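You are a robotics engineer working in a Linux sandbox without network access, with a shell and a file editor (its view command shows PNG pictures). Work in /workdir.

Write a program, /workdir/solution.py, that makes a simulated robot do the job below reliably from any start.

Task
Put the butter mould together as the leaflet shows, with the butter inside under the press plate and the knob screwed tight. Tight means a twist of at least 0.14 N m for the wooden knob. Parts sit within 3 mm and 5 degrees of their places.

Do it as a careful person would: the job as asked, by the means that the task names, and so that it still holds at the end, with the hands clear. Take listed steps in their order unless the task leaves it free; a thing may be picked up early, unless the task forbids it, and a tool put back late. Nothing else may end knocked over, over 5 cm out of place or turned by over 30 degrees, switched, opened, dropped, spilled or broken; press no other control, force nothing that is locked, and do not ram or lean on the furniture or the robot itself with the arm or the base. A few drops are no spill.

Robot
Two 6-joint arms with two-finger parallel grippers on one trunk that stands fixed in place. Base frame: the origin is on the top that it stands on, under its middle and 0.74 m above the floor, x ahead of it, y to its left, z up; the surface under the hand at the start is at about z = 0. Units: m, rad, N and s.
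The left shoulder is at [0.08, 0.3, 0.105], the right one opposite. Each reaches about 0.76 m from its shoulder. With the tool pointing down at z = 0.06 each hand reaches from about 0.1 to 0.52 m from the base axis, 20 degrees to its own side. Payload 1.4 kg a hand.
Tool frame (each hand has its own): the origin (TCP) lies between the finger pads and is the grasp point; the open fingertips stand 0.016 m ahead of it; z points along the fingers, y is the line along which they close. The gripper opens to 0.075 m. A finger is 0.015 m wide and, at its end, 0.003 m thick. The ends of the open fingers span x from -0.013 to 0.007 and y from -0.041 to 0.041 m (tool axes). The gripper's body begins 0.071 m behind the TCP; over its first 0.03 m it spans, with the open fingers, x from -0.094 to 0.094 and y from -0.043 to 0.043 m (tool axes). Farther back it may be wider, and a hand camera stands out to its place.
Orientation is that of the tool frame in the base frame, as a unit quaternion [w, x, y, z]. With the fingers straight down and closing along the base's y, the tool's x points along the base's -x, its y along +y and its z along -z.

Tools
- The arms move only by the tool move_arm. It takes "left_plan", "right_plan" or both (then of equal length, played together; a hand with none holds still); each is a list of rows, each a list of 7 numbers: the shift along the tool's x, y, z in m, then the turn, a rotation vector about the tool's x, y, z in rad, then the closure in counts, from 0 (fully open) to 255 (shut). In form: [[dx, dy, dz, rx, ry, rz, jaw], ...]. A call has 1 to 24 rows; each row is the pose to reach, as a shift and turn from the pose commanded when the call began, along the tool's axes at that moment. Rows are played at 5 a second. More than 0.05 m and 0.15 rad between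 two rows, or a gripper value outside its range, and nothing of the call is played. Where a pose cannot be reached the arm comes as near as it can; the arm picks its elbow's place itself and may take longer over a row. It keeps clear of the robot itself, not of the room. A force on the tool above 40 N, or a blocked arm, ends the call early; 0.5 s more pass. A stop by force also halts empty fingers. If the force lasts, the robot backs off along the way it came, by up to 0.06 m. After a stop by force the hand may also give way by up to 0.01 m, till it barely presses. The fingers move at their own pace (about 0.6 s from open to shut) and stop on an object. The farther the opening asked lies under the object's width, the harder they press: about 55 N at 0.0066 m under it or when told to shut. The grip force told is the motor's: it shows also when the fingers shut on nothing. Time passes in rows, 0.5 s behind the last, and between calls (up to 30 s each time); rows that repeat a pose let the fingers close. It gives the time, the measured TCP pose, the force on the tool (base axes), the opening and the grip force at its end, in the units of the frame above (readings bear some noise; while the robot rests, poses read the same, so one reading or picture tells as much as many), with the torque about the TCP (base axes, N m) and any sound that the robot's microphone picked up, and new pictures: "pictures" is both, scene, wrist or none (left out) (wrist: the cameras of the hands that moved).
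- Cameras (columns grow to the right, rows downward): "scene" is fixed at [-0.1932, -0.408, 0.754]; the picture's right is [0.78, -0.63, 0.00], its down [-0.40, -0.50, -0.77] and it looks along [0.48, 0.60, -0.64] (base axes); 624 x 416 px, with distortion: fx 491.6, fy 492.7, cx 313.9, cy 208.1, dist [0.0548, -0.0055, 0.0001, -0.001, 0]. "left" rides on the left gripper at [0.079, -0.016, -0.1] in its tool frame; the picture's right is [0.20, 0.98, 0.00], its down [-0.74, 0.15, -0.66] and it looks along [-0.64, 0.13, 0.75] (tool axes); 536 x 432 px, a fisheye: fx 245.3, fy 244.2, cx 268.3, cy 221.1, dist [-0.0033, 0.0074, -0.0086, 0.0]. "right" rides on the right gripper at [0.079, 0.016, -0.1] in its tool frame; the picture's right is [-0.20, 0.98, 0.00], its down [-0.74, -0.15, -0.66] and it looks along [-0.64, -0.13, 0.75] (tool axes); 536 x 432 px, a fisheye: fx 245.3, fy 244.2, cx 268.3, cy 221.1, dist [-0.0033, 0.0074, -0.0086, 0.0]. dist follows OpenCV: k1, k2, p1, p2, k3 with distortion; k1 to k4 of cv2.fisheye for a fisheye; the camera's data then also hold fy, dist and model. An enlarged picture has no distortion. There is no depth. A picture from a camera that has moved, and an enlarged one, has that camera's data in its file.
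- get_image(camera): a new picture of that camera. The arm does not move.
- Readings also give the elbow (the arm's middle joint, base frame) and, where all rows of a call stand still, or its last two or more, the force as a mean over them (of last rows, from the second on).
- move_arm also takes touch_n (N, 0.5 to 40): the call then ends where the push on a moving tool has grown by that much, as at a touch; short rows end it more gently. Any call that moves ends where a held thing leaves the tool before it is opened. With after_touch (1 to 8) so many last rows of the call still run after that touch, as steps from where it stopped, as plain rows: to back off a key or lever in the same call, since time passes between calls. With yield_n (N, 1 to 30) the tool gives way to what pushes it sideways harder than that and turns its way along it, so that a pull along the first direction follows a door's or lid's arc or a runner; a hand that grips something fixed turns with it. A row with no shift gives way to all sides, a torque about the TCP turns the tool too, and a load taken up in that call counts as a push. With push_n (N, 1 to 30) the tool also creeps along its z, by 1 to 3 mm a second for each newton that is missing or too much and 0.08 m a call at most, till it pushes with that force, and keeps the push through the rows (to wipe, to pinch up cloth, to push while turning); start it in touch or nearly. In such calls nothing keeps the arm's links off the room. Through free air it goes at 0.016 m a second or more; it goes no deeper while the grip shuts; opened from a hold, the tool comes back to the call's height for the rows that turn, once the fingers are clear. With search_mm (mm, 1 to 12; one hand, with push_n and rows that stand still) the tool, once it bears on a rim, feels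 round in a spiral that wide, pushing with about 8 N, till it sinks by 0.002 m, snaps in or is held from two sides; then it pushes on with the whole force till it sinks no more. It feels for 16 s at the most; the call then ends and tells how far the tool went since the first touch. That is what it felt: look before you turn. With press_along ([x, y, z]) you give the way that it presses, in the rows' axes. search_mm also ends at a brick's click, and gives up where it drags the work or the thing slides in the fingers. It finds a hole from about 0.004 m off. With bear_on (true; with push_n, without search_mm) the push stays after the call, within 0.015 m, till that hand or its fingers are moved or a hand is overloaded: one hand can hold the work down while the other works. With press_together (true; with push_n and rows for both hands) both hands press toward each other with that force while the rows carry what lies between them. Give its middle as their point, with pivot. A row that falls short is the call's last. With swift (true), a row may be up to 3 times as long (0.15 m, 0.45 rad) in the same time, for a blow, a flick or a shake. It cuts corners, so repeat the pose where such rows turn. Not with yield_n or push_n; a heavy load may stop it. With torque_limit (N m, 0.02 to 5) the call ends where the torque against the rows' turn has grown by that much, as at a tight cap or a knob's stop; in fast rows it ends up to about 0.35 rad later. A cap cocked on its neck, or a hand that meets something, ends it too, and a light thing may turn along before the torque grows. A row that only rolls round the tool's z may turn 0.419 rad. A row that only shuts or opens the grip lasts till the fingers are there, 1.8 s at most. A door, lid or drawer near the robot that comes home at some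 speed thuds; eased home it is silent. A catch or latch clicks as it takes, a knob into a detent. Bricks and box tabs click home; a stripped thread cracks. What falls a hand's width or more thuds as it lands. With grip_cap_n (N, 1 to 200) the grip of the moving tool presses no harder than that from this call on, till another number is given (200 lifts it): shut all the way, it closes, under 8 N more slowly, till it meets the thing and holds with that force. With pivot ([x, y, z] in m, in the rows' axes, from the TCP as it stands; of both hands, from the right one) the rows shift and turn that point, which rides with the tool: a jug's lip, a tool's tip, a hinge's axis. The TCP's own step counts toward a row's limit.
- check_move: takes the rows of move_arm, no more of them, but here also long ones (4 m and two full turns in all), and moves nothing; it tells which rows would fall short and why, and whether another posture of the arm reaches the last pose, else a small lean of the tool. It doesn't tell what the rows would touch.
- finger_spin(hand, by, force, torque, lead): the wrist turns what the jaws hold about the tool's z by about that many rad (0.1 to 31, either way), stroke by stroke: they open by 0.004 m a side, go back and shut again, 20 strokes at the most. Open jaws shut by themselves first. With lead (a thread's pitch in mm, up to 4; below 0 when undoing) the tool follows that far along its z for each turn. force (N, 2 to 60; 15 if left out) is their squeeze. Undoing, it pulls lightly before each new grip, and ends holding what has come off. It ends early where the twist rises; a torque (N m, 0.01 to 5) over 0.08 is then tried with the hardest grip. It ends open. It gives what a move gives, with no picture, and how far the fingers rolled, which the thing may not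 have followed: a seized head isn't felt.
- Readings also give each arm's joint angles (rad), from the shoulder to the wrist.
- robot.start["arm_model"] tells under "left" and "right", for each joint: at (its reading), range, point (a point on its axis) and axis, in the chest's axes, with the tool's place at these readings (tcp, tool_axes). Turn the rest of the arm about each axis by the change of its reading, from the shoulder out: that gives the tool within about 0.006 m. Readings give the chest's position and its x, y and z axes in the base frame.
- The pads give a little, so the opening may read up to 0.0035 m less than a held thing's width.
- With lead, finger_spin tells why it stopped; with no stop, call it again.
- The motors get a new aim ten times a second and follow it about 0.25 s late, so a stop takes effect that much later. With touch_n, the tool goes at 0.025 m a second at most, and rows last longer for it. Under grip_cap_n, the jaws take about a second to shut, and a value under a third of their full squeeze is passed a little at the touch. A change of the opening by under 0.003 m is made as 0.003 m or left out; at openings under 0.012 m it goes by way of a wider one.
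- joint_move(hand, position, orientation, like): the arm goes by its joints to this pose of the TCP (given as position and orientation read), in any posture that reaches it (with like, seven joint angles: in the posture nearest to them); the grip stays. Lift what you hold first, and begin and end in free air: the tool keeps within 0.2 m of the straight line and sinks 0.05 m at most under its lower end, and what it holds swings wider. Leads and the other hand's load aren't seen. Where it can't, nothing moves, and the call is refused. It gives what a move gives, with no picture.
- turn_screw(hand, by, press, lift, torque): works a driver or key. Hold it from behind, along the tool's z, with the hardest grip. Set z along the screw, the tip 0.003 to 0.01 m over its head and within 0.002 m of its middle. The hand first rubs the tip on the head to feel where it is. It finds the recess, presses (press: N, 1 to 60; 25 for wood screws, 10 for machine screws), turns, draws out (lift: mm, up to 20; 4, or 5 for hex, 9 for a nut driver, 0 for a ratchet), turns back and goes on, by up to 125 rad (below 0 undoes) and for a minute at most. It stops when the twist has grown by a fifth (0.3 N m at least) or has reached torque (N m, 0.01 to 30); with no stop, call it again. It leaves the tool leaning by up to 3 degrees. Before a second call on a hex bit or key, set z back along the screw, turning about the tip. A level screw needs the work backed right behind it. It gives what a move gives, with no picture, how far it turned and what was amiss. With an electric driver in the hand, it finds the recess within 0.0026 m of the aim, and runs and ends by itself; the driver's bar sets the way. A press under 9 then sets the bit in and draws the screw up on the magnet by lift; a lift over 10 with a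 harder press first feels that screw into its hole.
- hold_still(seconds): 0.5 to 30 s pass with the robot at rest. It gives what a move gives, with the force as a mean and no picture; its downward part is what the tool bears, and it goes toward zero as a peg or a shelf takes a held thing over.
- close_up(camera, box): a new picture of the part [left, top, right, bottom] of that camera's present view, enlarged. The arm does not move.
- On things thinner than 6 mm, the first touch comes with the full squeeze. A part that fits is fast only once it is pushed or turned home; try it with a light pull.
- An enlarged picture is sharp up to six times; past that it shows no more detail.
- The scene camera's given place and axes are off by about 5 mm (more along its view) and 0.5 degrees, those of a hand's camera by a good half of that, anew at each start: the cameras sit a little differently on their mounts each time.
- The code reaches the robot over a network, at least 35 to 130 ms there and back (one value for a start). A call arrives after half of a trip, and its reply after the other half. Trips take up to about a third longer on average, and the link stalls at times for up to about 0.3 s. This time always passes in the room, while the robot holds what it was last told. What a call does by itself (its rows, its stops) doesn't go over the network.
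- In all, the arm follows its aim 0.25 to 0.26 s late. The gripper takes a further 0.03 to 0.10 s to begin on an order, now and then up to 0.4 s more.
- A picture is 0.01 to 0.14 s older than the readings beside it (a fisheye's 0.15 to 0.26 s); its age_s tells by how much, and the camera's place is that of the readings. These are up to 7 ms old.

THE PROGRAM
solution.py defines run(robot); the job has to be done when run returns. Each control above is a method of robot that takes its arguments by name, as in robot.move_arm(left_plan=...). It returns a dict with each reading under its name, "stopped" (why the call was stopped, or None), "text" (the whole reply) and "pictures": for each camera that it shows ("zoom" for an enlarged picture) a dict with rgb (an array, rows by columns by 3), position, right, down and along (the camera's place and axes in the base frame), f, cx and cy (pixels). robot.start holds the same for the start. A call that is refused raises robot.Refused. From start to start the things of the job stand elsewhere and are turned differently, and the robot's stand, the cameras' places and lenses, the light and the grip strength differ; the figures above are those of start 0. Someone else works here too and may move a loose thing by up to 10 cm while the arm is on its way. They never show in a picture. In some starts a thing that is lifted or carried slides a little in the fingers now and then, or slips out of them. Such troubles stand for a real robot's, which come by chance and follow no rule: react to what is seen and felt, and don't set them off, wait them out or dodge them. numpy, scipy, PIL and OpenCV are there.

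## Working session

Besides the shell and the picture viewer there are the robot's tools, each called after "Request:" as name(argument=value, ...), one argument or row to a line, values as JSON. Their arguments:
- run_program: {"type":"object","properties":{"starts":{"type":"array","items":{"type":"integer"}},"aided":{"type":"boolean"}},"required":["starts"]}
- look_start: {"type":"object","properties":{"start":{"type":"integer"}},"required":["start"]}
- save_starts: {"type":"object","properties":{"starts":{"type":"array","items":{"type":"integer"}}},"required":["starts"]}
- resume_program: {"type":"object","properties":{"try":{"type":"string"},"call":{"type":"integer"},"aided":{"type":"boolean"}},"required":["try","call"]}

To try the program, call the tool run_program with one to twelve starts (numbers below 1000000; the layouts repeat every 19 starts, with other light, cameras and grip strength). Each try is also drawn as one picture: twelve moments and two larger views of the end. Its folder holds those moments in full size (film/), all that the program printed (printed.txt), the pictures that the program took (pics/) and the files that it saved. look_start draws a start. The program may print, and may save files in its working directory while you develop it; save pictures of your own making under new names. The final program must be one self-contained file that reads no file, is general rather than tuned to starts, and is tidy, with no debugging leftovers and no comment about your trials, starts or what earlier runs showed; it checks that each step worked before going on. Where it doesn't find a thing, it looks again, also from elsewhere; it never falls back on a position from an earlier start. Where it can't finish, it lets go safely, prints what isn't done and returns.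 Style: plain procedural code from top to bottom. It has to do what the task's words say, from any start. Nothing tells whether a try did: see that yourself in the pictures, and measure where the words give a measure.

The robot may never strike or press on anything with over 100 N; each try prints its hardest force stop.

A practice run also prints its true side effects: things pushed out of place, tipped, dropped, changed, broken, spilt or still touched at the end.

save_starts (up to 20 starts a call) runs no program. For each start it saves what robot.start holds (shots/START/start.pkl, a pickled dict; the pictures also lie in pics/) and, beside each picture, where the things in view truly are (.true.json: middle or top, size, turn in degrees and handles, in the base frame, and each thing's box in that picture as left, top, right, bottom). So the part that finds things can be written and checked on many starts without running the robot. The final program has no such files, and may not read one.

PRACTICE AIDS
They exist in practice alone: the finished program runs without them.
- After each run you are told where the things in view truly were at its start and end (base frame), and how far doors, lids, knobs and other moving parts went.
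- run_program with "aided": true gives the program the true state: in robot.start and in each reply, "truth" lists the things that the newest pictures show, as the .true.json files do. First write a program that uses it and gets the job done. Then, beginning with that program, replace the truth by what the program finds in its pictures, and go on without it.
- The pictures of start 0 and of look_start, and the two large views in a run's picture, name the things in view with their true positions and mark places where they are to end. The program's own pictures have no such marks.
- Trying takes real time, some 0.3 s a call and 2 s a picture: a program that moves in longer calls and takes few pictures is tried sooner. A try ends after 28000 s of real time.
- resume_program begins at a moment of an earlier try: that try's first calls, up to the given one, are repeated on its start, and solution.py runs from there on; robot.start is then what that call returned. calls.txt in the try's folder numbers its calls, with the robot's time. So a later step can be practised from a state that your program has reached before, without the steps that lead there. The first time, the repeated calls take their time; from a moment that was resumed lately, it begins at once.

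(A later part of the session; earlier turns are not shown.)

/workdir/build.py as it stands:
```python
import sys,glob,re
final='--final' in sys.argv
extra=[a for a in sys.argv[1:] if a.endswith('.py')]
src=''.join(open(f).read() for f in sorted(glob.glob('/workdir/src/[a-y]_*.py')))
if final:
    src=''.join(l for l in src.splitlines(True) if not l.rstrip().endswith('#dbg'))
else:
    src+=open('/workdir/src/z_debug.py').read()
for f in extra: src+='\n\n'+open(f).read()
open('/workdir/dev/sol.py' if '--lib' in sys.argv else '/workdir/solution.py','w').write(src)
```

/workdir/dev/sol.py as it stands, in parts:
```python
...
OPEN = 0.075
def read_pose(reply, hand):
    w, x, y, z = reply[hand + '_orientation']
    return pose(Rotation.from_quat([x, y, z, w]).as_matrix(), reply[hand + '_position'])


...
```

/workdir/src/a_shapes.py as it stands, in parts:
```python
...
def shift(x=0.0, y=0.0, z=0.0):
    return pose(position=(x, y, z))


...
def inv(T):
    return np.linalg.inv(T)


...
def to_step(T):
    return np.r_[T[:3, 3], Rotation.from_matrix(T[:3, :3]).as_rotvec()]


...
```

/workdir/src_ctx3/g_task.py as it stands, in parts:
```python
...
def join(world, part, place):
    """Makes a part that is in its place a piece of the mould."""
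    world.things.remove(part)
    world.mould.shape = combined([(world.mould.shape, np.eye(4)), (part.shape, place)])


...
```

Request:
resume_program(
  try="040_start33",
  call=223,
  aided=true,
)

```text
start 33: the program ran to its end; ended at 486 s after 92 calls; force stops 0; side effects: bm butter broken; picture: runs/042_start33/film.png
truly, at the start (base frame, m): mould base middle [0.236, 0.087, 0.011], turned -176.0 degrees; mould side middle [0.223, 0.303, 0.045], turned 121.0 degrees; mould end middle [0.441, 0.257, 0.04], turned -79.0 degrees; mould clamp middle [0.485, 0.053, 0.02], turned -170.0 degrees; mould side middle [0.274, 0.333, 0.045], turned 121.0 degrees; mould end middle [0.453, 0.198, 0.04], turned -79.0 degrees; mould clamp middle [0.181, -0.14, 0.02], turned -82.0 degrees; butter block middle [0.47, -0.11, 0.029], turned -90.0 degrees; press plate middle [0.376, -0.323, 0.016], turned -40.0 degrees; wooden knob middle [0.622, -0.159, 0.019], turned -86.0 degrees; end holder middle [0.447, 0.228, 0.012], turned -79.0 degrees; side holder middle [0.248, 0.318, 0.012], turned -59.0 degrees; butter dish middle [0.47, -0.11, 0.005], turned -90.0 degrees; leaflet middle [0.664, 0.13, 0.133], turned -84.0 degrees; scrubbing brush middle [0.71, 0.573, 0.042], turned -96.0 degrees
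truly, at the end (base frame, m): mould base middle [0.236, 0.087, 0.011], turned -176.0 degrees; mould side middle [0.239, 0.052, 0.047], turned 4.0 degrees; mould end middle [0.302, 0.092, 0.052], turned -176.0 degrees; mould clamp middle [0.151, 0.081, 0.072], turned -176.0 degrees; mould side middle [0.234, 0.122, 0.047], turned -176.0 degrees; mould end middle [0.17, 0.083, 0.052], turned -176.0 degrees; mould clamp middle [0.322, 0.093, 0.072], turned 4.0 degrees; butter block middle [0.47, -0.121, 0.029], turned -91.0 degrees; press plate middle [0.376, -0.323, 0.016], turned -40.0 degrees; wooden knob middle [0.622, -0.159, 0.019], turned -86.0 degrees; butter dish middle [0.47, -0.11, 0.005], turned -90.0 degrees; side holder middle [0.248, 0.318, 0.012], turned -59.0 degrees; leaflet middle [0.664, 0.13, 0.133], turned -84.0 degrees; end holder middle [0.447, 0.228, 0.012], turned -79.0 degrees
['47.6/6.0*'] 47.6/5.4 ([0.468, -0.112, 0.045], 1) 69.7 47.6/5.6
['48.3/4.1', '47.9/4.4', '47.6/5.1*'] 47.6/5.5 ([0.467, -0.113, 0.045], 2) 69.7 47.6/5.5
['48.3/3.2', '47.9/4.4', '47.3/6.2*'] 47.3/6.2 ([0.467, -0.114, 0.042], 2) 66.6 47.3/6.3
['47.9/3.7', '47.3/6.4*'] 47.3/6.7 ([0.468, -0.117, 0.044], 2) 69.0 47.3/7.2
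['47.9/4.1', '47.6/5.8*'] 47.6/5.5 ([0.468, -0.117, 0.048], 1) 71.2 47.6/5.4
['48.3/3.7', '47.9/4.2', '47.3/8.0*'] 47.3/7.0 ([0.466, -0.118, 0.045], 1) 68.2 47.3/7.1
['47.6/5.6*'] 47.6/5.5 ([0.468, -0.12, 0.045], 1) 67.5 47.6/5.6
['48.3/3.7', '47.9/4.0', '47.6/5.2*'] 47.6/5.1 ([0.467, -0.121, 0.046], 1) 68.8 47.6/5.0
['48.3/3.1', '47.9/3.9', '47.6/4.4*', '48.3/3.7', '47.9/3.8', '47.3/6.3*'] 47.3/6.8 ([0.467, -0.121, 0.044], 2) 67.0 47.3/6.0
['47.9/3.9', '47.3/7.0*'] 47.3/6.4 ([0.467, -0.122, 0.045], 1) 68.8 47.3/6.7
47.4 47.9/3.3 47.9/4.2  test 46.6/9.9*
47.1 46.9/0.0* 46.9/0.1  test 47.9/0.0
```

```bash
cd /workdir; cat > dev/x_b4.py <<'E'
H='right'
def run(robot):
    aim=[read_pose(robot.start,H)];home=aim[0];T=[robot.start['clock']];log=[]
    def mv(rows,op,**k):
        jaw=round(255*(1-op/OPEN))
        r=robot.move_arm(**{H+'_plan':[[*map(float,to_step(inv(aim[0])@X)),jaw] for X in rows]},**k)
        aim[0]=read_pose(r,H) if r['stopped'] else rows[-1]
        log.append((75*(1-jaw/255),r[H+'_width']*1e3,r[H+'_finger_force'],r['clock']-T[0],len(rows),bool(r['stopped'])));T[0]=r['clock']
        return r
    def g(op,n=2,**k): return mv([aim[0]]*n,op,**k)
    mv([shift(z=z)@home for z in (.02,.04,.06,.06)],.06)
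    rng=np.random.default_rng(0)
    for start in (.051,.052,.055,.062,.075):
        for k in range(40):
            g(start);g(.0477)
    for k in range(120): g(rng.uniform(.035,.07))
    np.save('log.npy',np.array(log))
E
python3 build.py dev/x_b4.py
```

```text
(no output)
```

Request:
resume_program(
  try="040_start33",
  call=223,
)

```text
start 33: the program ran to its end; ended at 962 s after 521 calls; force stops 0; side effects: none; picture: runs/043_start33/film.png
truly, at the start (base frame, m): mould base middle [0.236, 0.087, 0.011], turned -176.0 degrees; mould side middle [0.223, 0.303, 0.045], turned 121.0 degrees; mould end middle [0.441, 0.257, 0.04], turned -79.0 degrees; mould clamp middle [0.485, 0.053, 0.02], turned -170.0 degrees; mould side middle [0.274, 0.333, 0.045], turned 121.0 degrees; mould end middle [0.453, 0.198, 0.04], turned -79.0 degrees; mould clamp middle [0.181, -0.14, 0.02], turned -82.0 degrees; butter block middle [0.47, -0.11, 0.029], turned -90.0 degrees; press plate middle [0.376, -0.323, 0.016], turned -40.0 degrees; wooden knob middle [0.622, -0.159, 0.019], turned -86.0 degrees; end holder middle [0.447, 0.228, 0.012], turned -79.0 degrees; side holder middle [0.248, 0.318, 0.012], turned -59.0 degrees; butter dish middle [0.47, -0.11, 0.005], turned -90.0 degrees; leaflet middle [0.664, 0.13, 0.133], turned -84.0 degrees; scrubbing brush middle [0.71, 0.573, 0.042], turned -96.0 degrees
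truly, at the end (base frame, m): mould base middle [0.236, 0.087, 0.011], turned -176.0 degrees; mould side middle [0.239, 0.052, 0.047], turned 4.0 degrees; mould end middle [0.302, 0.092, 0.052], turned -176.0 degrees; mould clamp middle [0.151, 0.081, 0.072], turned -176.0 degrees; mould side middle [0.234, 0.122, 0.047], turned -176.0 degrees; mould end middle [0.17, 0.083, 0.052], turned -176.0 degrees; mould clamp middle [0.322, 0.093, 0.072], turned 4.0 degrees; butter block middle [0.47, -0.11, 0.029], turned -90.0 degrees; press plate middle [0.376, -0.323, 0.016], turned -40.0 degrees; wooden knob middle [0.622, -0.159, 0.019], turned -86.0 degrees; butter dish middle [0.47, -0.11, 0.005], turned -90.0 degrees; side holder middle [0.248, 0.318, 0.012], turned -59.0 degrees; leaflet middle [0.664, 0.13, 0.133], turned -84.0 degrees; end holder middle [0.447, 0.228, 0.012], turned -79.0 degrees
```

```bash
cd /workdir; python3 - <<'E'
import numpy as np
L=np.load('runs/043_start33/log.npy')[1:]
for b in range(5):
    B=L[80*b:80*b+80]
    print('from %.1f'%B[0,0]);print('  ',' '.join('%+.1f>%+.1f%s'%(o[1]-o[0],c[1]-c[0],'(%.1f)'%c[3] if c[3]>np.median(B[1::2,3])+.2 else '') for o,c in zip(B[::2],B[1::2])), 'med t %.2f'%np.median(B[1::2,3]))
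B=L[399:]
print(' '.join('[%+.1f:%+.1f %.1fs]'%(c[0]-o[0],c[1]-c[0],c[3]) for o,c in zip(B,B[1:])))
E
```

```text
from 50.9
   +0.1>+0.3 +0.1>+0.3 +0.1>+0.3 +0.1>+0.3 +0.1>+0.3 +0.1>+0.3 +0.1>+0.3 +0.1>+0.3 +0.1>+0.3 +0.1>+0.3 +0.1>+0.3 +0.1>+0.3 +0.1>+0.3 +0.1>+0.3 +0.1>+0.3 +0.1>+0.3 +0.1>+0.3 +0.1>+0.3 +0.1>+0.3 +0.1>+0.3 +0.1>+0.3 +0.1>+0.3 +0.1>+0.3 +0.1>+0.3 +0.1>+0.3 +0.1>+0.3 +0.1>+0.3 +0.1>+0.3 +0.1>+0.3 +0.1>+0.3 +0.1>+0.3 +0.1>+0.3 +0.1>+0.3 +0.1>+0.3 +0.1>+0.3 +0.1>+0.3 +0.1>+0.3 +0.1>+0.3 +0.1>+0.3 +0.1>+0.3 med t 1.00
from 52.1
   -0.1>+0.3 -0.1>+0.3 -0.1>+0.3 -0.1>+0.3 -0.1>+0.3 -0.1>+0.3 -0.1>+0.3 -0.1>+0.3 -0.1>+0.3 -0.1>+0.3 -0.1>+0.3 -0.1>+0.3 -0.1>+0.3 -0.1>+0.3 -0.1>+0.3 -0.1>+0.3 -0.1>+0.3 -0.1>+0.3 -0.1>+0.3 -0.1>+0.3 -0.1>+0.3 -0.1>+0.3 -0.1>+0.3 -0.1>+0.3 -0.1>+0.3 -0.1>+0.3 -0.1>+0.3 -0.1>+0.3 -0.1>+0.3 -0.1>+0.3 -0.1>+0.3 -0.1>+0.3 -0.1>+0.3 -0.1>+0.3 -0.1>+0.3 -0.1>+0.3 -0.1>+0.3 -0.1>+0.3 -0.1>+0.3 -0.1>+0.3 med t 1.10
from 55.0
   +0.1>+0.3 +0.1>+0.3 +0.1>+0.3 +0.1>+0.3 +0.1>+0.3 +0.1>+0.3 +0.1>+0.3 +0.1>+0.3 +0.1>+0.3 +0.1>+0.3 +0.1>+0.3 +0.1>+0.3 +0.1>+0.3 +0.1>+0.3 +0.1>+0.3 +0.1>+0.3 +0.1>+0.3 +0.1>+0.3 +0.1>+0.3 +0.1>+0.3 +0.1>+0.3 +0.1>+0.3 +0.1>+0.3 +0.1>+0.3 +0.1>+0.3 +0.1>+0.3 +0.1>+0.3 +0.1>+0.3 +0.1>+0.3 +0.1>+0.3 +0.1>+0.3 +0.1>+0.3 +0.1>+0.3 +0.1>+0.3 +0.1>+0.3 +0.1>+0.3 +0.1>+0.3 +0.1>+0.3 +0.1>+0.3 +0.1>+0.3 med t 1.10
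from 62.1
   -0.2>+0.3 -0.2>+0.3 -0.2>+0.3 -0.2>+0.3 -0.2>+0.3 -0.2>+0.3 -0.2>+0.3 -0.2>+0.3 -0.2>+0.3 -0.2>+0.3 -0.2>+0.3 -0.2>+0.3 -0.2>+0.3 -0.2>+0.3 -0.2>+0.3 -0.2>+0.3 -0.2>+0.3 -0.2>+0.3 -0.2>+0.3(1.4) -0.2>+0.3 -0.2>+0.3 -0.2>+0.3 -0.2>+0.3(1.4) -0.2>+0.3 -0.2>+0.3 -0.2>+0.3 -0.2>+0.3 -0.2>+0.3 -0.2>+0.3 -0.2>+0.3 -0.2>+0.3 -0.2>+0.3 -0.2>+0.3 -0.2>+0.3 -0.2>+0.3 -0.2>+0.3 -0.2>+0.3 -0.2>+0.3 -0.2>+0.3 -0.2>+0.3 med t 1.20
from 75.0
   +0.1>+0.3 +0.1>+0.3 +0.1>+0.3 +0.1>+0.3 +0.1>+0.3 +0.1>+0.3 +0.1>+0.3 +0.1>+0.3 +0.1>+0.3 +0.1>+0.3 +0.1>+0.3 +0.1>+0.3 +0.1>+0.3 +0.1>+0.3 +0.1>+0.3 +0.1>+0.3 +0.1>+0.3 +0.1>+0.3 +0.1>+0.3 +0.1>+0.3 +0.1>+0.3 +0.1>+0.3 +0.1>+0.3 +0.1>+0.3 +0.1>+0.3 +0.1>+0.3 +0.1>+0.3 +0.1>+0.3 +0.1>+0.3 +0.1>+0.3 +0.1>+0.3 +0.1>+0.3 +0.1>+0.3 +0.1>+0.3 +0.1>+0.3 +0.1>+0.3 +0.1>+0.3 +0.1>+0.3 +0.1>+0.3 +0.1>+0.3 med t 1.20
[+9.7:-0.3 1.0s] [-12.9:-0.5 1.2s] [-7.9:-0.5 1.1s] [-0.9:+0.4 1.0s] [+27.9:+0.4 1.2s] [+3.5:-0.1 1.0s] [-10.9:-0.1 1.1s] [+4.4:+0.3 1.0s] [-6.5:-0.0 1.0s] [+13.5:+0.4 1.4s] [-4.1:+0.4 1.1s] [-28.5:+0.0 1.2s] [+30.0:-0.1 1.2s] [-28.8:-0.2 1.2s] [+24.4:+0.3 1.1s] [-19.4:-0.1 1.2s] [+24.1:-0.4 1.2s] [-11.5:+0.3 1.2s] [-8.2:+0.3 1.1s] [+4.1:+0.3 1.0s] [-13.8:+0.1 1.2s] [+3.5:-0.3 0.9s] [+19.1:+0.7 1.2s] [-0.9:+1.6 1.0s] [-1.2:-0.4 1.0s] [-7.9:+0.5 1.2s] [+21.5:+0.0 1.1s] [-0.6:+0.6 1.0s] [-10.3:+0.1 1.2s] [-1.5:+1.6 0.9s] [+1.5:+0.1 1.0s] [-10.6:+0.5 1.0s] [-8.8:+0.4 1.2s] [+20.6:-0.5 1.1s] [-6.8:+0.6 1.2s] [-7.6:+0.0 1.2s] [+6.2:-0.1 1.1s] [+14.1:-0.2 1.2s] [+1.5:-1.6 1.0s] [-20.0:+0.3 1.2s] [+7.4:+0.1 1.2s] [-8.8:-0.3 1.1s] [+9.7:+0.2 1.0s] [-9.1:+0.1 1.0s] [+2.1:+1.2 1.0s] [+17.4:-0.2 1.2s] [-23.2:-0.1 1.1s] [+13.8:+0.3 1.2s] [-18.8:+0.2 1.2s] [+26.2:-0.2 1.1s] [-1.5:+1.3 1.0s] [-19.4:-0.4 1.2s] [+22.4:+0.4 1.2s] [-28.5:+0.0 1.2s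] [+9.7:+0.1 1.1s] [-6.5:-0.2 1.2s] [+10.6:+0.1 1.2s] [+12.1:-0.0 1.2s] [-20.0:-0.1 1.1s] [-6.2:+0.3 1.2s] [+12.4:-0.1 1.2s] [-7.1:+0.1 1.2s] [-3.8:-0.1 0.9s] [+17.1:-0.2 1.2s] [-9.7:+0.3 1.2s] [+12.9:+0.7 1.2s] [-16.5:+0.1 1.1s] [+25.9:+0.1 1.2s] [-20.3:+0.3 1.2s] [-8.8:+0.3 1.1s] [+18.2:+0.0 1.2s] [+10.3:-0.4 1.0s] [-17.1:-0.3 1.2s] [+18.2:+0.5 1.2s] [-16.2:-0.4 1.2s] [-2.4:-1.0 0.9s] [+6.8:+0.3 1.2s] [+12.9:+0.3 1.2s] [-1.5:+1.8 0.9s] [-17.1:-0.2 1.6s] [+10.3:+0.4 1.2s] [-9.1:-0.4 1.2s] [+1.2:-1.5 0.9s] [+9.1:+0.3 1.2s] [-13.2:-0.4 1.2s] [+11.2:+0.3 1.2s] [-0.6:+0.9 1.0s] [+7.6:+0.4 1.1s] [-28.5:-0.0 1.2s] [+21.5:+0.3 1.2s] [+6.8:-0.4 1.0s] [+1.5:+1.2 1.0s] [-33.2:+0.4 1.3s] [+29.7:-0.4 1.2s] [+4.1:-0.4 1.0s] [-0.9:+0.5 1.0s] [-28.2:-0.2 1.1s] [+28.8:-0.1 1.2s] [-2.9:-0.2 1.0s] [-2.4:-0.9 1.0s] [-12.1:+0.2 1.2s] [-8.5:-0.4 1.1s] [+19.7:-0.0 1.2s] [+4.4:-0.4 1.0s] [-22.9:-0.5 1.6s] [+9.4:+0.3 1.1s] [-3.2:+0.4 1.0s] [+17.1:+0.4 1.0s] [-31.2:-0.5 1.2s] [+24.1:+0.3 1.2s] [-4.1:-0.4 1.1s] [-20.6:+0.1 1.2s] [+24.4:-0.5 1.2s] [-24.7:+0.4 1.2s] [+25.9:+0.4 1.2s] [-8.5:+0.1 1.1s] [+14.7:+0.4 1.2s] [-30.3:-0.3 1.2s] [+27.1:-0.5 1.2s] [-27.1:-0.3 1.2s]
```

```bash
cd /workdir; cat > dev/x_b4.py <<'E'
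H='right'
def run(robot):
    aim=[read_pose(robot.start,H)];home=aim[0];T=[robot.start['clock']];log=[]
    def mv(rows,op,**k):
        jaw=round(255*(1-op/OPEN))
        r=robot.move_arm(**{H+'_plan':[[*map(float,to_step(inv(aim[0])@X)),jaw] for X in rows]},**k)
        aim[0]=read_pose(r,H) if r['stopped'] else rows[-1]
        log.append((75*(1-jaw/255),r[H+'_width']*1e3,r[H+'_finger_force'],r['clock']-T[0],len(rows),bool(r['stopped'])));T[0]=r['clock']
        return r
    def g(op,n=2,**k): return mv([home]*n,op,**k)
    rng=np.random.default_rng(0);w0=49.5
    for k in range(450):
        op=(w0-rng.uniform(.3,2.2))*1e-3
        g(op+.007);g(op);r=g(op,3)
        w,f=r[H+'_width']*1e3,r[H+'_finger_force']
        w0=.8*w0+.2*(w+f/3.3) if f>1 else min(w0,w+.3)-.1
    np.save('log.npy',np.array(log))
E
python3 build.py dev/x_b4.py
```

```text
(no output)
```

Request:
resume_program(
  try="040_start33",
  call=223,
)

```text
start 33: the program ran to its end; ended at 1967 s after 1350 calls; force stops 0; side effects: bm butter broken; bm butter is still touched; picture: runs/044_start33/film.png
truly, at the start (base frame, m): mould base middle [0.236, 0.087, 0.011], turned -176.0 degrees; mould side middle [0.223, 0.303, 0.045], turned 121.0 degrees; mould end middle [0.441, 0.257, 0.04], turned -79.0 degrees; mould clamp middle [0.485, 0.053, 0.02], turned -170.0 degrees; mould side middle [0.274, 0.333, 0.045], turned 121.0 degrees; mould end middle [0.453, 0.198, 0.04], turned -79.0 degrees; mould clamp middle [0.181, -0.14, 0.02], turned -82.0 degrees; butter block middle [0.47, -0.11, 0.029], turned -90.0 degrees; press plate middle [0.376, -0.323, 0.016], turned -40.0 degrees; wooden knob middle [0.622, -0.159, 0.019], turned -86.0 degrees; end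 holder middle [0.447, 0.228, 0.012], turned -79.0 degrees; side holder middle [0.248, 0.318, 0.012], turned -59.0 degrees; butter dish middle [0.47, -0.11, 0.005], turned -90.0 degrees; leaflet middle [0.664, 0.13, 0.133], turned -84.0 degrees; scrubbing brush middle [0.71, 0.573, 0.042], turned -96.0 degrees
truly, at the end (base frame, m): mould base middle [0.236, 0.087, 0.011], turned -176.0 degrees; mould side middle [0.239, 0.052, 0.047], turned 4.0 degrees; mould end middle [0.302, 0.092, 0.052], turned -176.0 degrees; mould clamp middle [0.151, 0.081, 0.072], turned -176.0 degrees; mould side middle [0.234, 0.122, 0.047], turned -176.0 degrees; mould end middle [0.17, 0.083, 0.052], turned -176.0 degrees; mould clamp middle [0.322, 0.093, 0.072], turned 4.0 degrees; butter block middle [0.471, -0.099, 0.029], turned -90.0 degrees; press plate middle [0.376, -0.323, 0.016], turned -40.0 degrees; wooden knob middle [0.622, -0.159, 0.019], turned -86.0 degrees; butter dish middle [0.469, -0.109, 0.005], turned -90.0 degrees; side holder middle [0.248, 0.318, 0.012], turned -59.0 degrees; leaflet middle [0.664, 0.13, 0.133], turned -84.0 degrees; end holder middle [0.447, 0.228, 0.012], turned -79.0 degrees
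```

```bash
cd /workdir; cat > dev/t_b4.py <<'E'
import numpy as np,sys
import matplotlib;matplotlib.use('Agg');import matplotlib.pyplot as P
L=np.load(sys.argv[1]).reshape(-1,3,6)
f,a=P.subplots(4,1,figsize=(14,12))
a[0].plot(L[:,1,0],'k.',ms=3);a[0].plot(L[:,1,1]+L[:,1,2]/3.3,'r.');a[0].plot(L[:,2,1]+L[:,2,2]/3.3,'g.',ms=3)
a[1].plot(L[:,1,1]-L[:,1,0],'r.');a[1].plot(L[:,2,1]-L[:,2,0],'g.',ms=3)
a[2].plot(L[:,1,2],'r.');a[2].plot(L[:,2,2],'g.',ms=3);a[3].plot(L[:,1,3],'r.');a[3].plot(L[:,2,3],'g.')
P.savefig('/workdir/pics/m.png',dpi=80)
E
python3 dev/t_b4.py runs/044_start33/log.npy 2>&1 | tail -2; python3 - <<'E'
import numpy as np
L=np.load('/workdir/runs/044_start33/log.npy').reshape(-1,3,6)
def s(k): return '%3d '%k+' | '.join('%.1f>%.1f/%.1f%s %.1fs'%(r[0],r[1],r[2],'*'*int(r[5]),r[3]) for r in L[k])
for k in range(14): print(s(k))
print()
for k in range(len(L)):
    if (L[k,1:,1]-L[k,1:,0]).min()<-.7 or L[k,1:,2].max()>8 or abs(L[k,1,2]-L[k,2,2])>1.6 or L[k,1,3]>1.45: print(s(k))
E
```

```text
    ^^^^^^^^^^^^^^^^^
ModuleNotFoundError: No module named 'matplotlib'
  0 55.0>55.1/0.0 1.0s | 47.9>48.6/3.0 1.0s | 47.9>48.6/2.6 1.2s
  1 55.6>55.8/0.0 1.2s | 48.5>49.0/2.1 1.1s | 48.5>49.0/2.0 1.2s
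  2 56.2>55.8/0.1 1.2s | 49.1>49.3/1.8 1.1s | 49.1>49.3/1.4 1.2s
  3 56.2>56.1/0.2 1.2s | 49.1>49.3/1.4 1.0s | 49.1>49.3/1.2 1.2s
  4 54.7>54.4/0.0 1.0s | 47.6>48.3/3.8 1.1s | 47.6>47.9/4.0 1.2s
  5 54.4>54.1/0.0 1.2s | 47.4>47.9/4.8 1.2s | 47.4>47.9/4.3 1.1s
  6 55.0>55.1/0.1 1.2s | 47.9>48.6/2.8 1.0s | 47.9>48.6/3.0 1.2s
  7 54.7>54.4/0.1 1.1s | 47.6>48.3/3.7 1.2s | 47.6>48.3/3.8 1.2s
  8 55.0>55.1/0.0 1.2s | 48.2>48.6/2.6 1.2s | 48.2>48.6/2.4 1.1s
  9 54.4>54.7/0.0 1.0s | 47.4>47.6/5.3 1.0s | 47.4>47.6/5.1 1.1s
 10 54.4>54.7/0.0 1.2s | 47.6>48.3/3.4 1.2s | 47.6>48.3/3.5 1.2s
 11 56.2>56.4/0.1 1.2s | 49.1>49.3/0.0 1.7s | 49.1>49.3/0.0 1.1s
 12 54.4>54.4/0.1 1.0s | 47.4>47.3/0.1 1.2s | 47.4>47.3/0.0 1.2s
 13 54.1>54.4/0.0 1.1s | 47.1>47.3/0.0 1.0s | 47.1>47.3/0.0 1.2s

 11 56.2>56.4/0.1 1.2s | 49.1>49.3/0.0 1.7s | 49.1>49.3/0.0 1.1s
 15 52.1>51.7/0.1 1.0s | 45.3>43.9/5.3 1.0s | 45.3>43.9/5.3 1.2s
 20 52.4>52.7/0.0 1.0s | 45.3>43.9/4.9 1.4s | 45.3>43.9/5.0 1.2s
 33 50.9>51.3/0.1 1.2s | 44.1>43.5/8.0* 1.0s | 44.1>43.2/8.1 1.2s
 35 51.8>51.7/0.0 1.0s | 44.7>43.9/7.3 1.0s | 44.7>43.5/6.5 1.1s
 44 51.5>51.0/0.0 1.0s | 44.7>43.9/5.7 1.0s | 44.7>43.9/5.6 1.2s
 46 52.1>52.4/0.1 1.2s | 45.0>43.9/5.8 1.0s | 45.0>43.9/5.6 1.2s
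 48 52.1>51.7/0.0 1.2s | 45.3>45.9/0.1 1.9s | 45.3>45.9/0.0 1.2s
 50 49.4>49.6/0.1 1.2s | 42.4>41.1/5.7 1.3s | 42.4>40.8/5.2 1.4s
 53 49.4>49.6/0.0 1.1s | 42.4>42.2/0.2 1.5s | 42.4>42.2/0.0 1.2s
 63 45.9>45.9/0.0 1.0s | 38.8>38.1/7.8* 1.1s | 38.8>38.1/8.3 1.2s
 66 46.8>47.3/0.0 1.0s | 39.7>38.4/5.7 1.4s | 39.7>38.4/6.4 1.1s
 77 45.0>45.2/0.2 1.2s | 37.9>38.1/8.4* 1.1s | 37.9>37.7/8.7 1.2s
 81 45.9>45.9/0.1 1.1s | 38.8>38.1/7.6* 1.0s | 38.8>38.1/7.2 1.2s
 87 45.0>44.9/0.0 1.1s | 38.2>38.8/4.4 1.6s | 38.2>38.8/4.3 1.2s
 88 46.8>46.9/0.0 1.0s | 39.7>39.8/0.1 1.6s | 39.7>39.8/0.0 1.2s
 91 43.5>43.2/0.0 1.0s | 36.8>36.0/6.1 1.1s | 36.8>36.0/6.7 1.2s
 99 42.9>43.2/0.1 1.0s | 35.9>36.0/0.0* 1.6s | 35.9>36.0/0.1 1.2s
104 40.6>41.1/0.0 1.2s | 33.8>32.6/6.8 1.1s | 33.8>32.6/6.7 1.2s
111 41.2>41.5/0.1 1.2s | 34.4>34.7/0.4 5.7s | 34.4>34.7/0.1 1.2s
113 41.2>41.1/0.1 1.2s | 34.1>34.3/0.2 5.8s | 34.1>34.3/0.7 1.2s
121 37.9>38.4/0.0 1.2s | 30.9>29.9/7.1 1.3s | 30.9>29.9/7.0 1.2s
123 37.6>37.7/0.0 0.9s | 30.6>29.6/12.3 1.2s | 30.6>29.2/12.6 1.2s
125 38.2>38.8/0.0 1.0s | 31.5>31.6/0.5 5.8s | 31.5>31.6/0.8 1.1s
127 38.2>38.4/0.1 1.1s | 31.2>30.3/6.8 1.4s | 31.2>30.3/6.2 1.2s
129 37.9>38.4/0.1 1.0s | 30.9>29.9/7.0 1.4s | 30.9>29.9/7.0 1.1s
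134 37.9>38.1/0.0 1.0s | 30.9>30.3/0.1 1.9s | 30.9>30.6/0.4 1.2s
137 36.2>36.0/0.0 1.0s | 29.1>28.2/7.7 1.0s | 29.1>28.2/7.9 1.2s
140 35.9>35.4/0.0 1.2s | 29.1>28.2/7.5 1.0s | 29.1>28.2/7.3 1.2s
143 36.8>36.7/0.0 1.2s | 29.7>29.9/0.8 5.7s | 29.7>29.9/0.5 1.2s
145 35.0>35.4/0.1 1.0s | 27.9>28.2/8.7 1.4s | 27.9>28.2/8.6 1.2s
147 35.3>35.4/0.1 1.0s | 28.2>28.2/7.8* 1.0s | 28.2>28.2/8.8 1.2s
148 36.2>36.0/0.1 1.0s | 29.1>28.2/7.2 1.1s | 29.1>28.2/7.5 1.2s
153 35.6>35.7/0.0 1.2s | 28.5>28.2/8.8* 0.9s | 28.5>28.2/8.2 1.2s
159 36.8>36.7/0.0 1.0s | 29.7>29.9/0.5 5.8s | 29.7>29.9/0.3 1.2s
162 35.9>36.0/0.1 1.2s | 28.8>28.2/8.1* 1.1s | 28.8>28.2/7.7 1.1s
163 35.0>35.4/0.1 1.0s | 27.9>28.2/8.9 1.4s | 27.9>28.2/8.6 1.2s
174 35.3>35.7/0.1 1.0s | 28.2>28.2/8.1* 1.1s | 28.2>28.2/7.8 1.1s
176 35.6>36.0/0.0 1.1s | 28.8>28.2/8.4* 1.0s | 28.8>28.2/7.5 1.1s
179 35.6>35.7/0.1 1.1s | 28.5>28.2/8.4* 1.1s | 28.5>28.2/8.8 1.2s
183 35.6>35.7/0.0 1.1s | 28.5>27.9/14.0* 1.1s | 28.5>27.5/13.5 1.2s
186 36.2>36.4/0.1 1.2s | 29.4>28.2/7.7 1.0s | 29.4>28.2/7.6 1.2s
187 35.3>35.4/0.0 1.2s | 28.2>27.5/14.0* 1.1s | 28.2>27.5/14.1 1.4s
188 36.2>35.7/0.1 1.2s | 29.4>28.6/7.6 1.4s | 29.4>28.6/7.5 1.1s
192 36.2>36.4/0.0 1.2s | 29.1>28.2/7.8* 0.9s | 29.1>28.2/7.6 1.2s
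196 34.4>34.7/0.0 1.2s | 27.4>26.5/7.4 1.4s | 27.4>26.5/7.7 1.2s
201 32.6>32.6/0.1 1.2s | 25.6>25.8/1.2 5.8s | 25.6>25.8/0.1 1.2s
204 31.2>31.6/0.0 1.0s | 24.4>23.5/7.8 1.1s | 24.4>23.5/8.7 1.2s
206 30.6>30.6/0.1 1.2s | 23.5>23.5/10.0* 1.2s | 23.5>23.5/10.2 1.1s
213 30.6>30.9/0.0 1.2s | 23.5>22.1/46.2* 1.1s | 23.5>22.1/45.9 1.2s
219 30.9>31.3/0.0 1.2s | 24.1>23.5/8.5* 1.0s | 24.1>23.5/8.4 1.2s
225 30.6>30.9/0.1 1.0s | 23.8>23.5/8.9* 1.3s | 23.8>23.5/9.2 1.2s
226 31.2>31.3/0.0 1.0s | 24.1>23.5/8.9 1.6s | 24.1>23.5/8.9 1.1s
232 30.9>30.6/0.1 1.2s | 24.1>23.5/8.2 1.3s | 24.1>23.5/8.4 1.2s
235 30.9>30.9/0.1 1.0s | 23.8>23.5/9.0* 1.0s | 23.8>23.5/8.6 1.2s
237 30.6>30.9/0.1 1.2s | 23.5>23.5/8.9* 1.1s | 23.5>23.5/9.8 1.1s
239 30.3>30.6/0.0 1.2s | 23.2>23.5/8.5* 1.6s | 23.2>23.5/8.7 1.2s
245 30.9>30.9/0.1 1.0s | 23.8>23.5/9.0* 1.0s | 23.8>23.5/8.6 1.2s
246 30.9>30.3/0.1 1.2s | 24.1>23.5/8.5 1.3s | 24.1>23.5/8.4 1.2s
252 30.0>29.6/0.1 1.2s | 23.2>22.1/46.5* 1.0s | 23.2>22.1/46.2 1.2s
255 31.2>31.6/0.0 1.1s | 24.1>23.5/7.9 1.4s | 24.1>23.5/9.1 1.2s
258 30.6>30.3/0.0 1.0s | 23.8>23.5/9.3* 1.0s | 23.8>23.5/8.8 1.2s
264 31.2>31.3/0.0 1.2s | 24.1>23.5/8.8 1.4s | 24.1>23.5/8.4 1.2s
268 31.2>31.6/0.1 1.0s | 24.1>23.5/8.2 1.4s | 24.1>23.5/8.1 1.2s
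272 31.8>32.0/0.1 1.0s | 24.7>25.2/0.4 5.8s | 24.7>25.2/0.8 1.2s
273 30.6>30.9/0.1 1.1s | 23.5>22.1/46.0* 1.1s | 23.5>22.1/46.1 1.2s
276 30.6>30.9/0.1 1.2s | 23.5>22.1/44.9 1.3s | 23.5>22.1/45.1 1.2s
279 30.9>30.6/0.1 1.2s | 24.1>23.5/8.2 1.5s | 24.1>23.5/7.9 1.2s
282 30.9>31.3/0.0 1.2s | 23.8>23.5/8.7* 0.9s | 23.8>23.5/8.3 1.2s
285 30.9>31.3/0.1 1.0s | 24.1>22.4/41.1 1.0s | 24.1>22.1/41.1 1.1s
289 31.5>31.6/0.0 1.1s | 24.4>23.5/8.0 1.6s | 24.4>23.5/8.5 1.2s
290 31.2>31.6/0.1 1.2s | 24.1>23.5/8.1 1.3s | 24.1>23.5/8.2 1.2s
292 31.2>31.6/0.1 1.2s | 24.1>23.5/8.0 1.0s | 24.1>23.5/8.6 1.1s
294 31.2>30.6/0.0 1.2s | 24.4>23.5/8.4 1.3s | 24.4>23.5/8.2 1.2s
295 31.2>31.6/0.0 1.2s | 24.1>23.5/8.2 1.1s | 24.1>23.5/8.1 1.2s
298 30.9>30.9/0.1 1.2s | 23.8>23.5/8.3* 1.1s | 23.8>23.5/8.9 1.2s
304 30.9>30.9/0.0 1.2s | 23.8>23.5/8.2* 1.0s | 23.8>23.5/8.4 1.2s
311 31.2>31.6/0.0 1.1s | 24.1>23.5/8.8 1.4s | 24.1>23.5/7.7 1.2s
319 30.3>30.6/0.1 1.0s | 23.2>22.1/48.1* 1.1s | 23.2>22.1/48.4 1.2s
328 31.2>31.3/0.0 1.1s | 24.1>22.1/40.8 1.0s | 24.1>22.4/41.9 1.2s
332 31.5>31.6/0.2 1.2s | 24.4>23.5/8.5 1.3s | 24.4>23.5/8.5 1.2s
342 30.6>30.9/0.2 1.1s | 23.5>23.5/8.9* 1.1s | 23.5>23.5/8.3 1.2s
344 30.9>30.9/0.0 1.0s | 23.8>23.5/8.9* 1.1s | 23.8>23.5/9.0 1.2s
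350 30.3>30.6/0.1 1.2s | 23.2>22.1/47.8* 1.1s | 23.2>22.1/47.8 1.2s
360 30.0>29.6/0.1 1.1s | 23.2>22.1/45.4* 1.0s | 23.2>22.1/45.8 1.2s
366 30.9>30.9/0.0 1.0s | 23.8>23.5/8.5* 1.0s | 23.8>23.5/9.3 1.1s
368 30.3>30.6/0.2 1.1s | 23.2>22.1/46.2* 1.1s | 23.2>22.1/46.7 1.2s
374 30.9>30.9/0.0 1.2s | 23.8>23.5/8.9* 1.1s | 23.8>23.5/8.3 1.1s
378 30.9>30.6/0.0 1.2s | 24.1>23.5/8.2 1.4s | 24.1>23.5/8.5 1.1s
383 31.8>32.0/0.0 1.2s | 24.7>25.2/1.0 5.7s | 24.7>25.2/0.2 1.2s
387 30.9>31.3/0.0 1.0s | 23.8>23.5/8.8 1.4s | 23.8>23.5/8.7 1.2s
389 30.9>30.9/0.2 1.1s | 23.8>23.5/8.3* 1.0s | 23.8>23.5/9.2 1.2s
391 30.6>30.9/0.0 1.3s | 23.8>23.5/9.3 1.0s | 23.8>23.5/9.0 1.2s
392 30.9>31.3/0.0 1.1s | 24.1>23.5/8.4 1.4s | 24.1>23.5/8.3 1.2s
394 30.6>30.9/0.1 1.2s | 23.8>23.5/8.5* 1.0s | 23.8>23.5/8.5 1.2s
399 31.2>31.6/0.0 1.2s | 24.4>22.4/40.0 1.2s | 24.4>22.4/40.8 1.2s
406 31.2>30.6/0.2 1.1s | 24.4>23.5/8.2 1.4s | 24.4>23.5/7.9 1.2s
407 30.3>30.6/0.0 1.2s | 23.2>22.1/47.0* 1.4s | 23.2>22.1/46.9 1.2s
416 30.9>30.9/0.0 1.0s | 23.8>23.5/9.9* 1.1s | 23.8>23.5/9.8 1.2s
417 30.9>31.3/0.1 1.2s | 23.8>23.5/8.1 1.3s | 23.8>23.5/8.3 1.2s
421 31.2>31.3/0.1 1.2s | 24.1>23.5/8.4 1.3s | 24.1>23.5/8.9 1.3s
424 30.6>30.9/0.0 1.2s | 23.8>23.5/8.7* 0.9s | 23.8>23.5/8.9 1.2s
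425 30.9>31.3/0.2 1.1s | 24.1>23.5/7.8 1.4s | 24.1>23.5/8.6 1.2s
429 30.9>30.9/0.0 1.4s | 23.8>23.5/9.7 1.3s | 23.8>23.5/9.7 1.2s
431 30.9>30.6/0.2 1.2s | 24.1>23.5/8.2 1.4s | 24.1>23.5/7.8 1.2s
436 31.2>31.6/0.1 1.0s | 24.1>23.5/7.9 1.4s | 24.1>23.5/8.5 1.2s
439 30.9>30.9/0.1 1.0s | 23.8>23.5/8.6* 1.0s | 23.8>23.5/9.3 1.2s
440 31.2>31.3/0.1 1.3s | 24.1>23.5/8.4 1.0s | 24.1>23.5/8.3 1.2s
443 30.9>30.9/0.1 1.1s | 23.8>23.5/9.3 1.0s | 23.8>23.5/9.4 1.2s
447 31.2>31.6/0.0 1.2s | 24.1>23.5/8.6 1.3s | 24.1>23.5/8.5 1.2s
```

```bash
cd /workdir; python3 - <<'E'
import numpy as np
L=np.load('/workdir/runs/044_start33/log.npy').reshape(-1,3,6)
for a,b in ((0,11),(12,48),(54,88),(144,195)):
    S=L[a:b];ok=(S[:,2,2]>1.5)&(S[:,2,2]<7);F=(S[:,1,2]+S[:,2,2])/2
    k,w0=np.polyfit(F[ok],S[ok,2,1],1)
    print('w0 %.2f  %.1f N/mm'%(w0,-1/k))
    for t in np.unique(S[:,1,0].round(2))[::-1]:
        m=abs(S[:,1,0]-t)<.02
        if w0-t>-.3: print('   depth %.1f:'%(w0-t),' '.join('%.1f%s(%.2f)'%(f,'*'*int(s),(o-t)/1.02%1) for f,s,o in zip(F[m],S[m,1,5],S[m,0,1])))
E
```

```text
w0 49.78  2.3 N/mm
   depth 0.7: 1.6(0.55) 1.3(0.84)
   depth 1.3: 2.0(0.13)
   depth 1.5: 2.5(0.73)
   depth 1.8: 2.8(0.02) 2.9(0.02)
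   depth 2.1: 3.9(0.62) 3.8(0.62) 3.5(0.91)
   depth 2.4: 4.5(0.62) 5.2(0.21)
w0 45.73  3.0 N/mm
   depth 0.1: 1.1(0.68)
   depth 0.4: 5.3(0.28) 5.0(0.26) 1.9(0.58)
   depth 0.7: 2.2(0.86) 1.6(0.86) 5.7(0.25)
   depth 1.0: 3.1*(0.54) 2.0(0.85) 2.6(0.46) 6.9(0.85) 2.6*(0.54) 2.8(0.46) 2.5(0.85) 5.7(0.17)
   depth 1.3: 2.5(0.75) 2.4(0.75) 5.8*(0.15)
   depth 1.6: 7.3*(0.04) 6.8*(0.04) 6.2*(0.04) 3.3(0.75) 7.2*(0.43) 3.8(0.45) 8.1*(0.04) 4.0(0.45) 3.5(0.75) 3.5(0.75)
   depth 1.9: 7.3*(0.04)
   depth 2.2: 4.9(0.32) 5.5(0.32) 7.9*(0.03) 4.6(0.64) 7.7*(0.32)
w0 40.13  3.4 N/mm
   depth 0.1: 1.3(0.47)
   depth 0.4: 2.0(0.44) 1.4(0.36) 1.5(0.75) 6.1(0.44) 1.5(0.75)
   depth 0.7: 1.9(0.66) 2.5(0.36) 2.4*(0.36) 2.5(0.66)
   depth 1.0: 2.1(0.65) 2.2(0.94) 2.4(0.65) 2.7(0.94)
   depth 1.3: 2.8(0.65) 8.1*(0.94) 3.5(0.65) 2.9(0.94) 3.3(0.65) 7.4*(0.94) 6.8*(0.24)
   depth 1.6: 3.0(0.93) 3.9(0.54) 3.1(0.93) 3.2(0.93) 4.0(0.54)
   depth 1.9: 7.3*(0.22) 3.8(0.82) 4.3(0.53)
   depth 2.2: 5.4(0.51) 8.6*(0.12) 4.5(0.82)
w0 29.84  4.4 N/mm
   depth -0.2: 0.7(0.96) 1.6(0.57) 0.2(0.25)
   depth 0.1: 1.8(0.25) 1.6(0.56) 0.7(0.25) 0.4(0.85) 1.7(0.56) 1.8(0.56) 1.4(0.25)
   depth 0.4: 2.2(0.46) 2.7(0.54) 1.2(0.85) 2.2*(0.54) 7.7(0.85) 7.5(0.17) 1.3(0.85)
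   depth 0.7: 2.0(0.75) 7.3(0.75) 2.2(0.75) 2.4(0.75) 2.1(0.75) 7.5(0.43) 2.7(0.75) 7.7*(0.14)
   depth 1.0: 3.4(0.45) 7.9*(0.04) 3.1(0.75) 8.0*(0.04) 2.5(0.75)
   depth 1.3: 3.4(0.74) 8.5*(0.03) 3.3(0.03) 4.2(0.74) 3.8(0.74) 8.6*(0.03) 4.0(0.74) 13.8*(0.03)
   depth 1.6: 8.3*(0.02) 4.0(0.63) 4.4(0.63) 7.9*(0.31) 3.7(0.02) 4.7(0.63) 14.1*(0.02) 0.5*(0.02)
   depth 1.9: 8.6(0.31) 8.8(0.31) 5.9(0.63) 5.5(0.63) 5.8(0.31)
```

```bash
cd /workdir; cat > dev/x_b4.py <<'E'
H='right'
def run(robot):
    aim=[read_pose(robot.start,H)];home=aim[0];T=[robot.start['clock']];log=[]
    def mv(rows,op,**k):
        jaw=round(255*(1-op/OPEN))
        r=robot.move_arm(**{H+'_plan':[[*map(float,to_step(inv(aim[0])@X)),jaw] for X in rows]},**k)
        aim[0]=read_pose(r,H) if r['stopped'] else rows[-1]
        log.append((75*(1-jaw/255),r[H+'_width']*1e3,r[H+'_finger_force'],r['clock']-T[0],len(rows),bool(r['stopped'])));T[0]=r['clock']
        return r
    def g(op,n=2,**k): return mv([home]*n,op,**k)
    rng=np.random.default_rng(0);w0=49.6
    for mode in ['lattice']*250+[5]*100+[4]*100+[6]*100:
        r=g((w0+rng.uniform(4,12))*1e-3,grip_cap_n=200);o=r[H+'_width']*1e3
        if mode=='lattice':
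            op=(o-(np.ceil((o-(w0-2.1))/1.02)-.3)*1.02)*1e-3;g(op)
        else: op=0;g(0,grip_cap_n=mode)
        r=g(op,3)
        w,f=r[H+'_width']*1e3,r[H+'_finger_force']
        w0=.8*w0+.2*(w+f/3) if f>1 else min(w0,w+.3)-.1
    np.save('log.npy',np.array(log));g(.06,grip_cap_n=200)
E
python3 build.py dev/x_b4.py; cat > dev/t_b4.py <<'E'
import numpy as np,sys,glob
L=np.load(sorted(glob.glob('/workdir/runs/*/log.npy'))[-1]).reshape(-1,3,6);cuts=list(map(int,sys.argv[1:]))
w0=L[:,2,1]+L[:,2,2]/3
for a,b in zip(cuts,cuts[1:]):
    S=L[a:b];print(a,b,'F pct',np.percentile(S[:,2,2],[0,5,25,50,75,95,100]).round(1),'t',np.percentile(S[:,1,3],[50,95,100]).round(1),'stars',S[:,1:,5].sum(0),'w0',[round(np.median(w0[k:k+10]),1) for k in range(a,b,25)])
    odd=[k for k in range(a,b) if L[k,1:,2].max()>8 or L[k,1:,2].min()<2.5]
    print('  odd',len(odd),' '.join('%d:%.1f/%.1f,%.1f/%.1f'%(k,*L[k,1,1:3],*L[k,2,1:3]) for k in odd[:8]))
E
```

```text
(no output)
```

Request:
resume_program(
  try="040_start33",
  call=223,
)

```text
start 33: the program ran to its end; ended at 2441 s after 1651 calls; force stops 0; side effects: bm butter broken; picture: runs/045_start33/film.png
truly, at the start (base frame, m): mould base middle [0.236, 0.087, 0.011], turned -176.0 degrees; mould side middle [0.223, 0.303, 0.045], turned 121.0 degrees; mould end middle [0.441, 0.257, 0.04], turned -79.0 degrees; mould clamp middle [0.485, 0.053, 0.02], turned -170.0 degrees; mould side middle [0.274, 0.333, 0.045], turned 121.0 degrees; mould end middle [0.453, 0.198, 0.04], turned -79.0 degrees; mould clamp middle [0.181, -0.14, 0.02], turned -82.0 degrees; butter block middle [0.47, -0.11, 0.029], turned -90.0 degrees; press plate middle [0.376, -0.323, 0.016], turned -40.0 degrees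; wooden knob middle [0.622, -0.159, 0.019], turned -86.0 degrees; end holder middle [0.447, 0.228, 0.012], turned -79.0 degrees; side holder middle [0.248, 0.318, 0.012], turned -59.0 degrees; butter dish middle [0.47, -0.11, 0.005], turned -90.0 degrees; leaflet middle [0.664, 0.13, 0.133], turned -84.0 degrees; scrubbing brush middle [0.71, 0.573, 0.042], turned -96.0 degrees
truly, at the end (base frame, m): mould base middle [0.236, 0.087, 0.011], turned -176.0 degrees; mould side middle [0.239, 0.052, 0.047], turned 4.0 degrees; mould end middle [0.302, 0.092, 0.052], turned -176.0 degrees; mould clamp middle [0.151, 0.081, 0.072], turned -176.0 degrees; mould side middle [0.234, 0.122, 0.047], turned -176.0 degrees; mould end middle [0.17, 0.083, 0.052], turned -176.0 degrees; mould clamp middle [0.322, 0.093, 0.072], turned 4.0 degrees; butter block middle [0.471, -0.088, 0.029], turned -90.0 degrees; press plate middle [0.376, -0.323, 0.016], turned -40.0 degrees; wooden knob middle [0.622, -0.159, 0.019], turned -86.0 degrees; butter dish middle [0.469, -0.108, 0.005], turned -90.0 degrees; side holder middle [0.248, 0.318, 0.012], turned -59.0 degrees; leaflet middle [0.664, 0.13, 0.133], turned -84.0 degrees; end holder middle [0.447, 0.228, 0.012], turned -79.0 degrees
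```

```bash
cd /workdir; python3 dev/t_b4.py 0 250 350 450 550
```

```text
0 250 F pct [ 0.   3.4  4.6  5.1  5.4  7.8 12.1] t [1.2 1.2 1.6] stars [15.  0.] w0 [np.float64(49.3), np.float64(49.4), np.float64(49.4), np.float64(49.3), np.float64(49.3), np.float64(43.6), np.float64(43.6), np.float64(43.6), np.float64(43.7), np.float64(43.6)]
  odd 16 23:46.9/8.7,46.9/8.6 76:46.9/9.4,46.9/9.2 118:46.6/0.0,46.6/0.1 119:44.5/0.1,44.5/0.0 120:42.8/1.9,42.8/2.0 138:41.1/8.6,41.1/9.1 145:41.1/9.1,41.1/9.1 163:40.8/11.8,40.8/11.7
250 350 F pct [2.8 3.2 4.2 5.4 7.2 8.1 8.8] t [1.6 1.9 2.3] stars [0. 0.] w0 [np.float64(43.7), np.float64(43.5), np.float64(43.3), np.float64(43.0)]
  odd 13 254:40.1/18.5,41.1/7.5 277:41.1/8.1,41.1/8.2 278:41.1/8.2,41.1/8.0 279:41.1/8.4,41.1/7.6 301:40.5/11.1,41.1/7.2 306:40.5/17.3,40.8/8.8 320:39.8/4.4,40.5/8.2 322:40.1/11.8,40.5/8.0
350 450 F pct [2.1 2.6 4.  5.2 6.9 7.9 8.1] t [1.6 1.8 2.3] stars [0. 0.] w0 [np.float64(42.7), np.float64(42.7), np.float64(42.6), np.float64(42.3)]
  odd 21 350:41.8/2.3,41.8/2.7 352:39.8/11.2,40.5/8.0 361:41.8/2.5,41.8/2.3 363:39.8/11.5,40.5/7.1 368:39.8/10.6,40.5/7.7 381:41.5/3.0,41.5/2.4 383:39.8/16.9,40.5/7.7 385:39.1/15.6,40.1/7.9
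450 550 F pct [3.8 4.4 5.3 6.2 8.  8.5 9.1] t [1.6 2.  2.4] stars [0. 0.] w0 [np.float64(42.4), np.float64(42.2), np.float64(42.1), np.float64(42.0)]
  odd 32 451:39.8/8.2,39.8/8.0 454:39.4/12.8,39.8/7.6 455:39.8/7.3,39.8/8.3 458:39.8/8.6,39.8/8.2 459:39.8/8.4,39.8/8.7 460:39.8/7.6,39.8/8.3 462:39.8/8.3,39.8/8.7 466:39.8/8.3,39.8/8.2
```

```bash
cd /workdir; cat > dev/x_b5.py <<'E'
def run(robot):
    rng=np.random.default_rng(0);W=[];Tg=[]
    for k in range(60):
        j=int(rng.integers(60,75) if k%2==0 else rng.integers(88,110));row=[[0,0,0,0,0,0,j]]*2
        r=robot.move_arm(left_plan=row,right_plan=row);W.append([r['left_width']*1e3,r['right_width']*1e3]);Tg.append(75*(1-j/255))
    W=np.array(W);Tg=np.array(Tg);steps=np.arange(.5,1.6,.002)
    for h in range(2):
        c=np.cos(2*np.pi*np.diff(W[:,h])[:,None]/steps).mean(0);e=W[:,h]-Tg
        print(h,'step %.3f conc %.2f'%(steps[c.argmax()],c.max()),'err',np.percentile(e,[0,25,50,75,100]).round(2),'quantum',np.diff(np.unique(W[:,h].round(1)))[:8].round(1))
E
python3 build.py dev/x_b5.py
```

```text
(no output)
```

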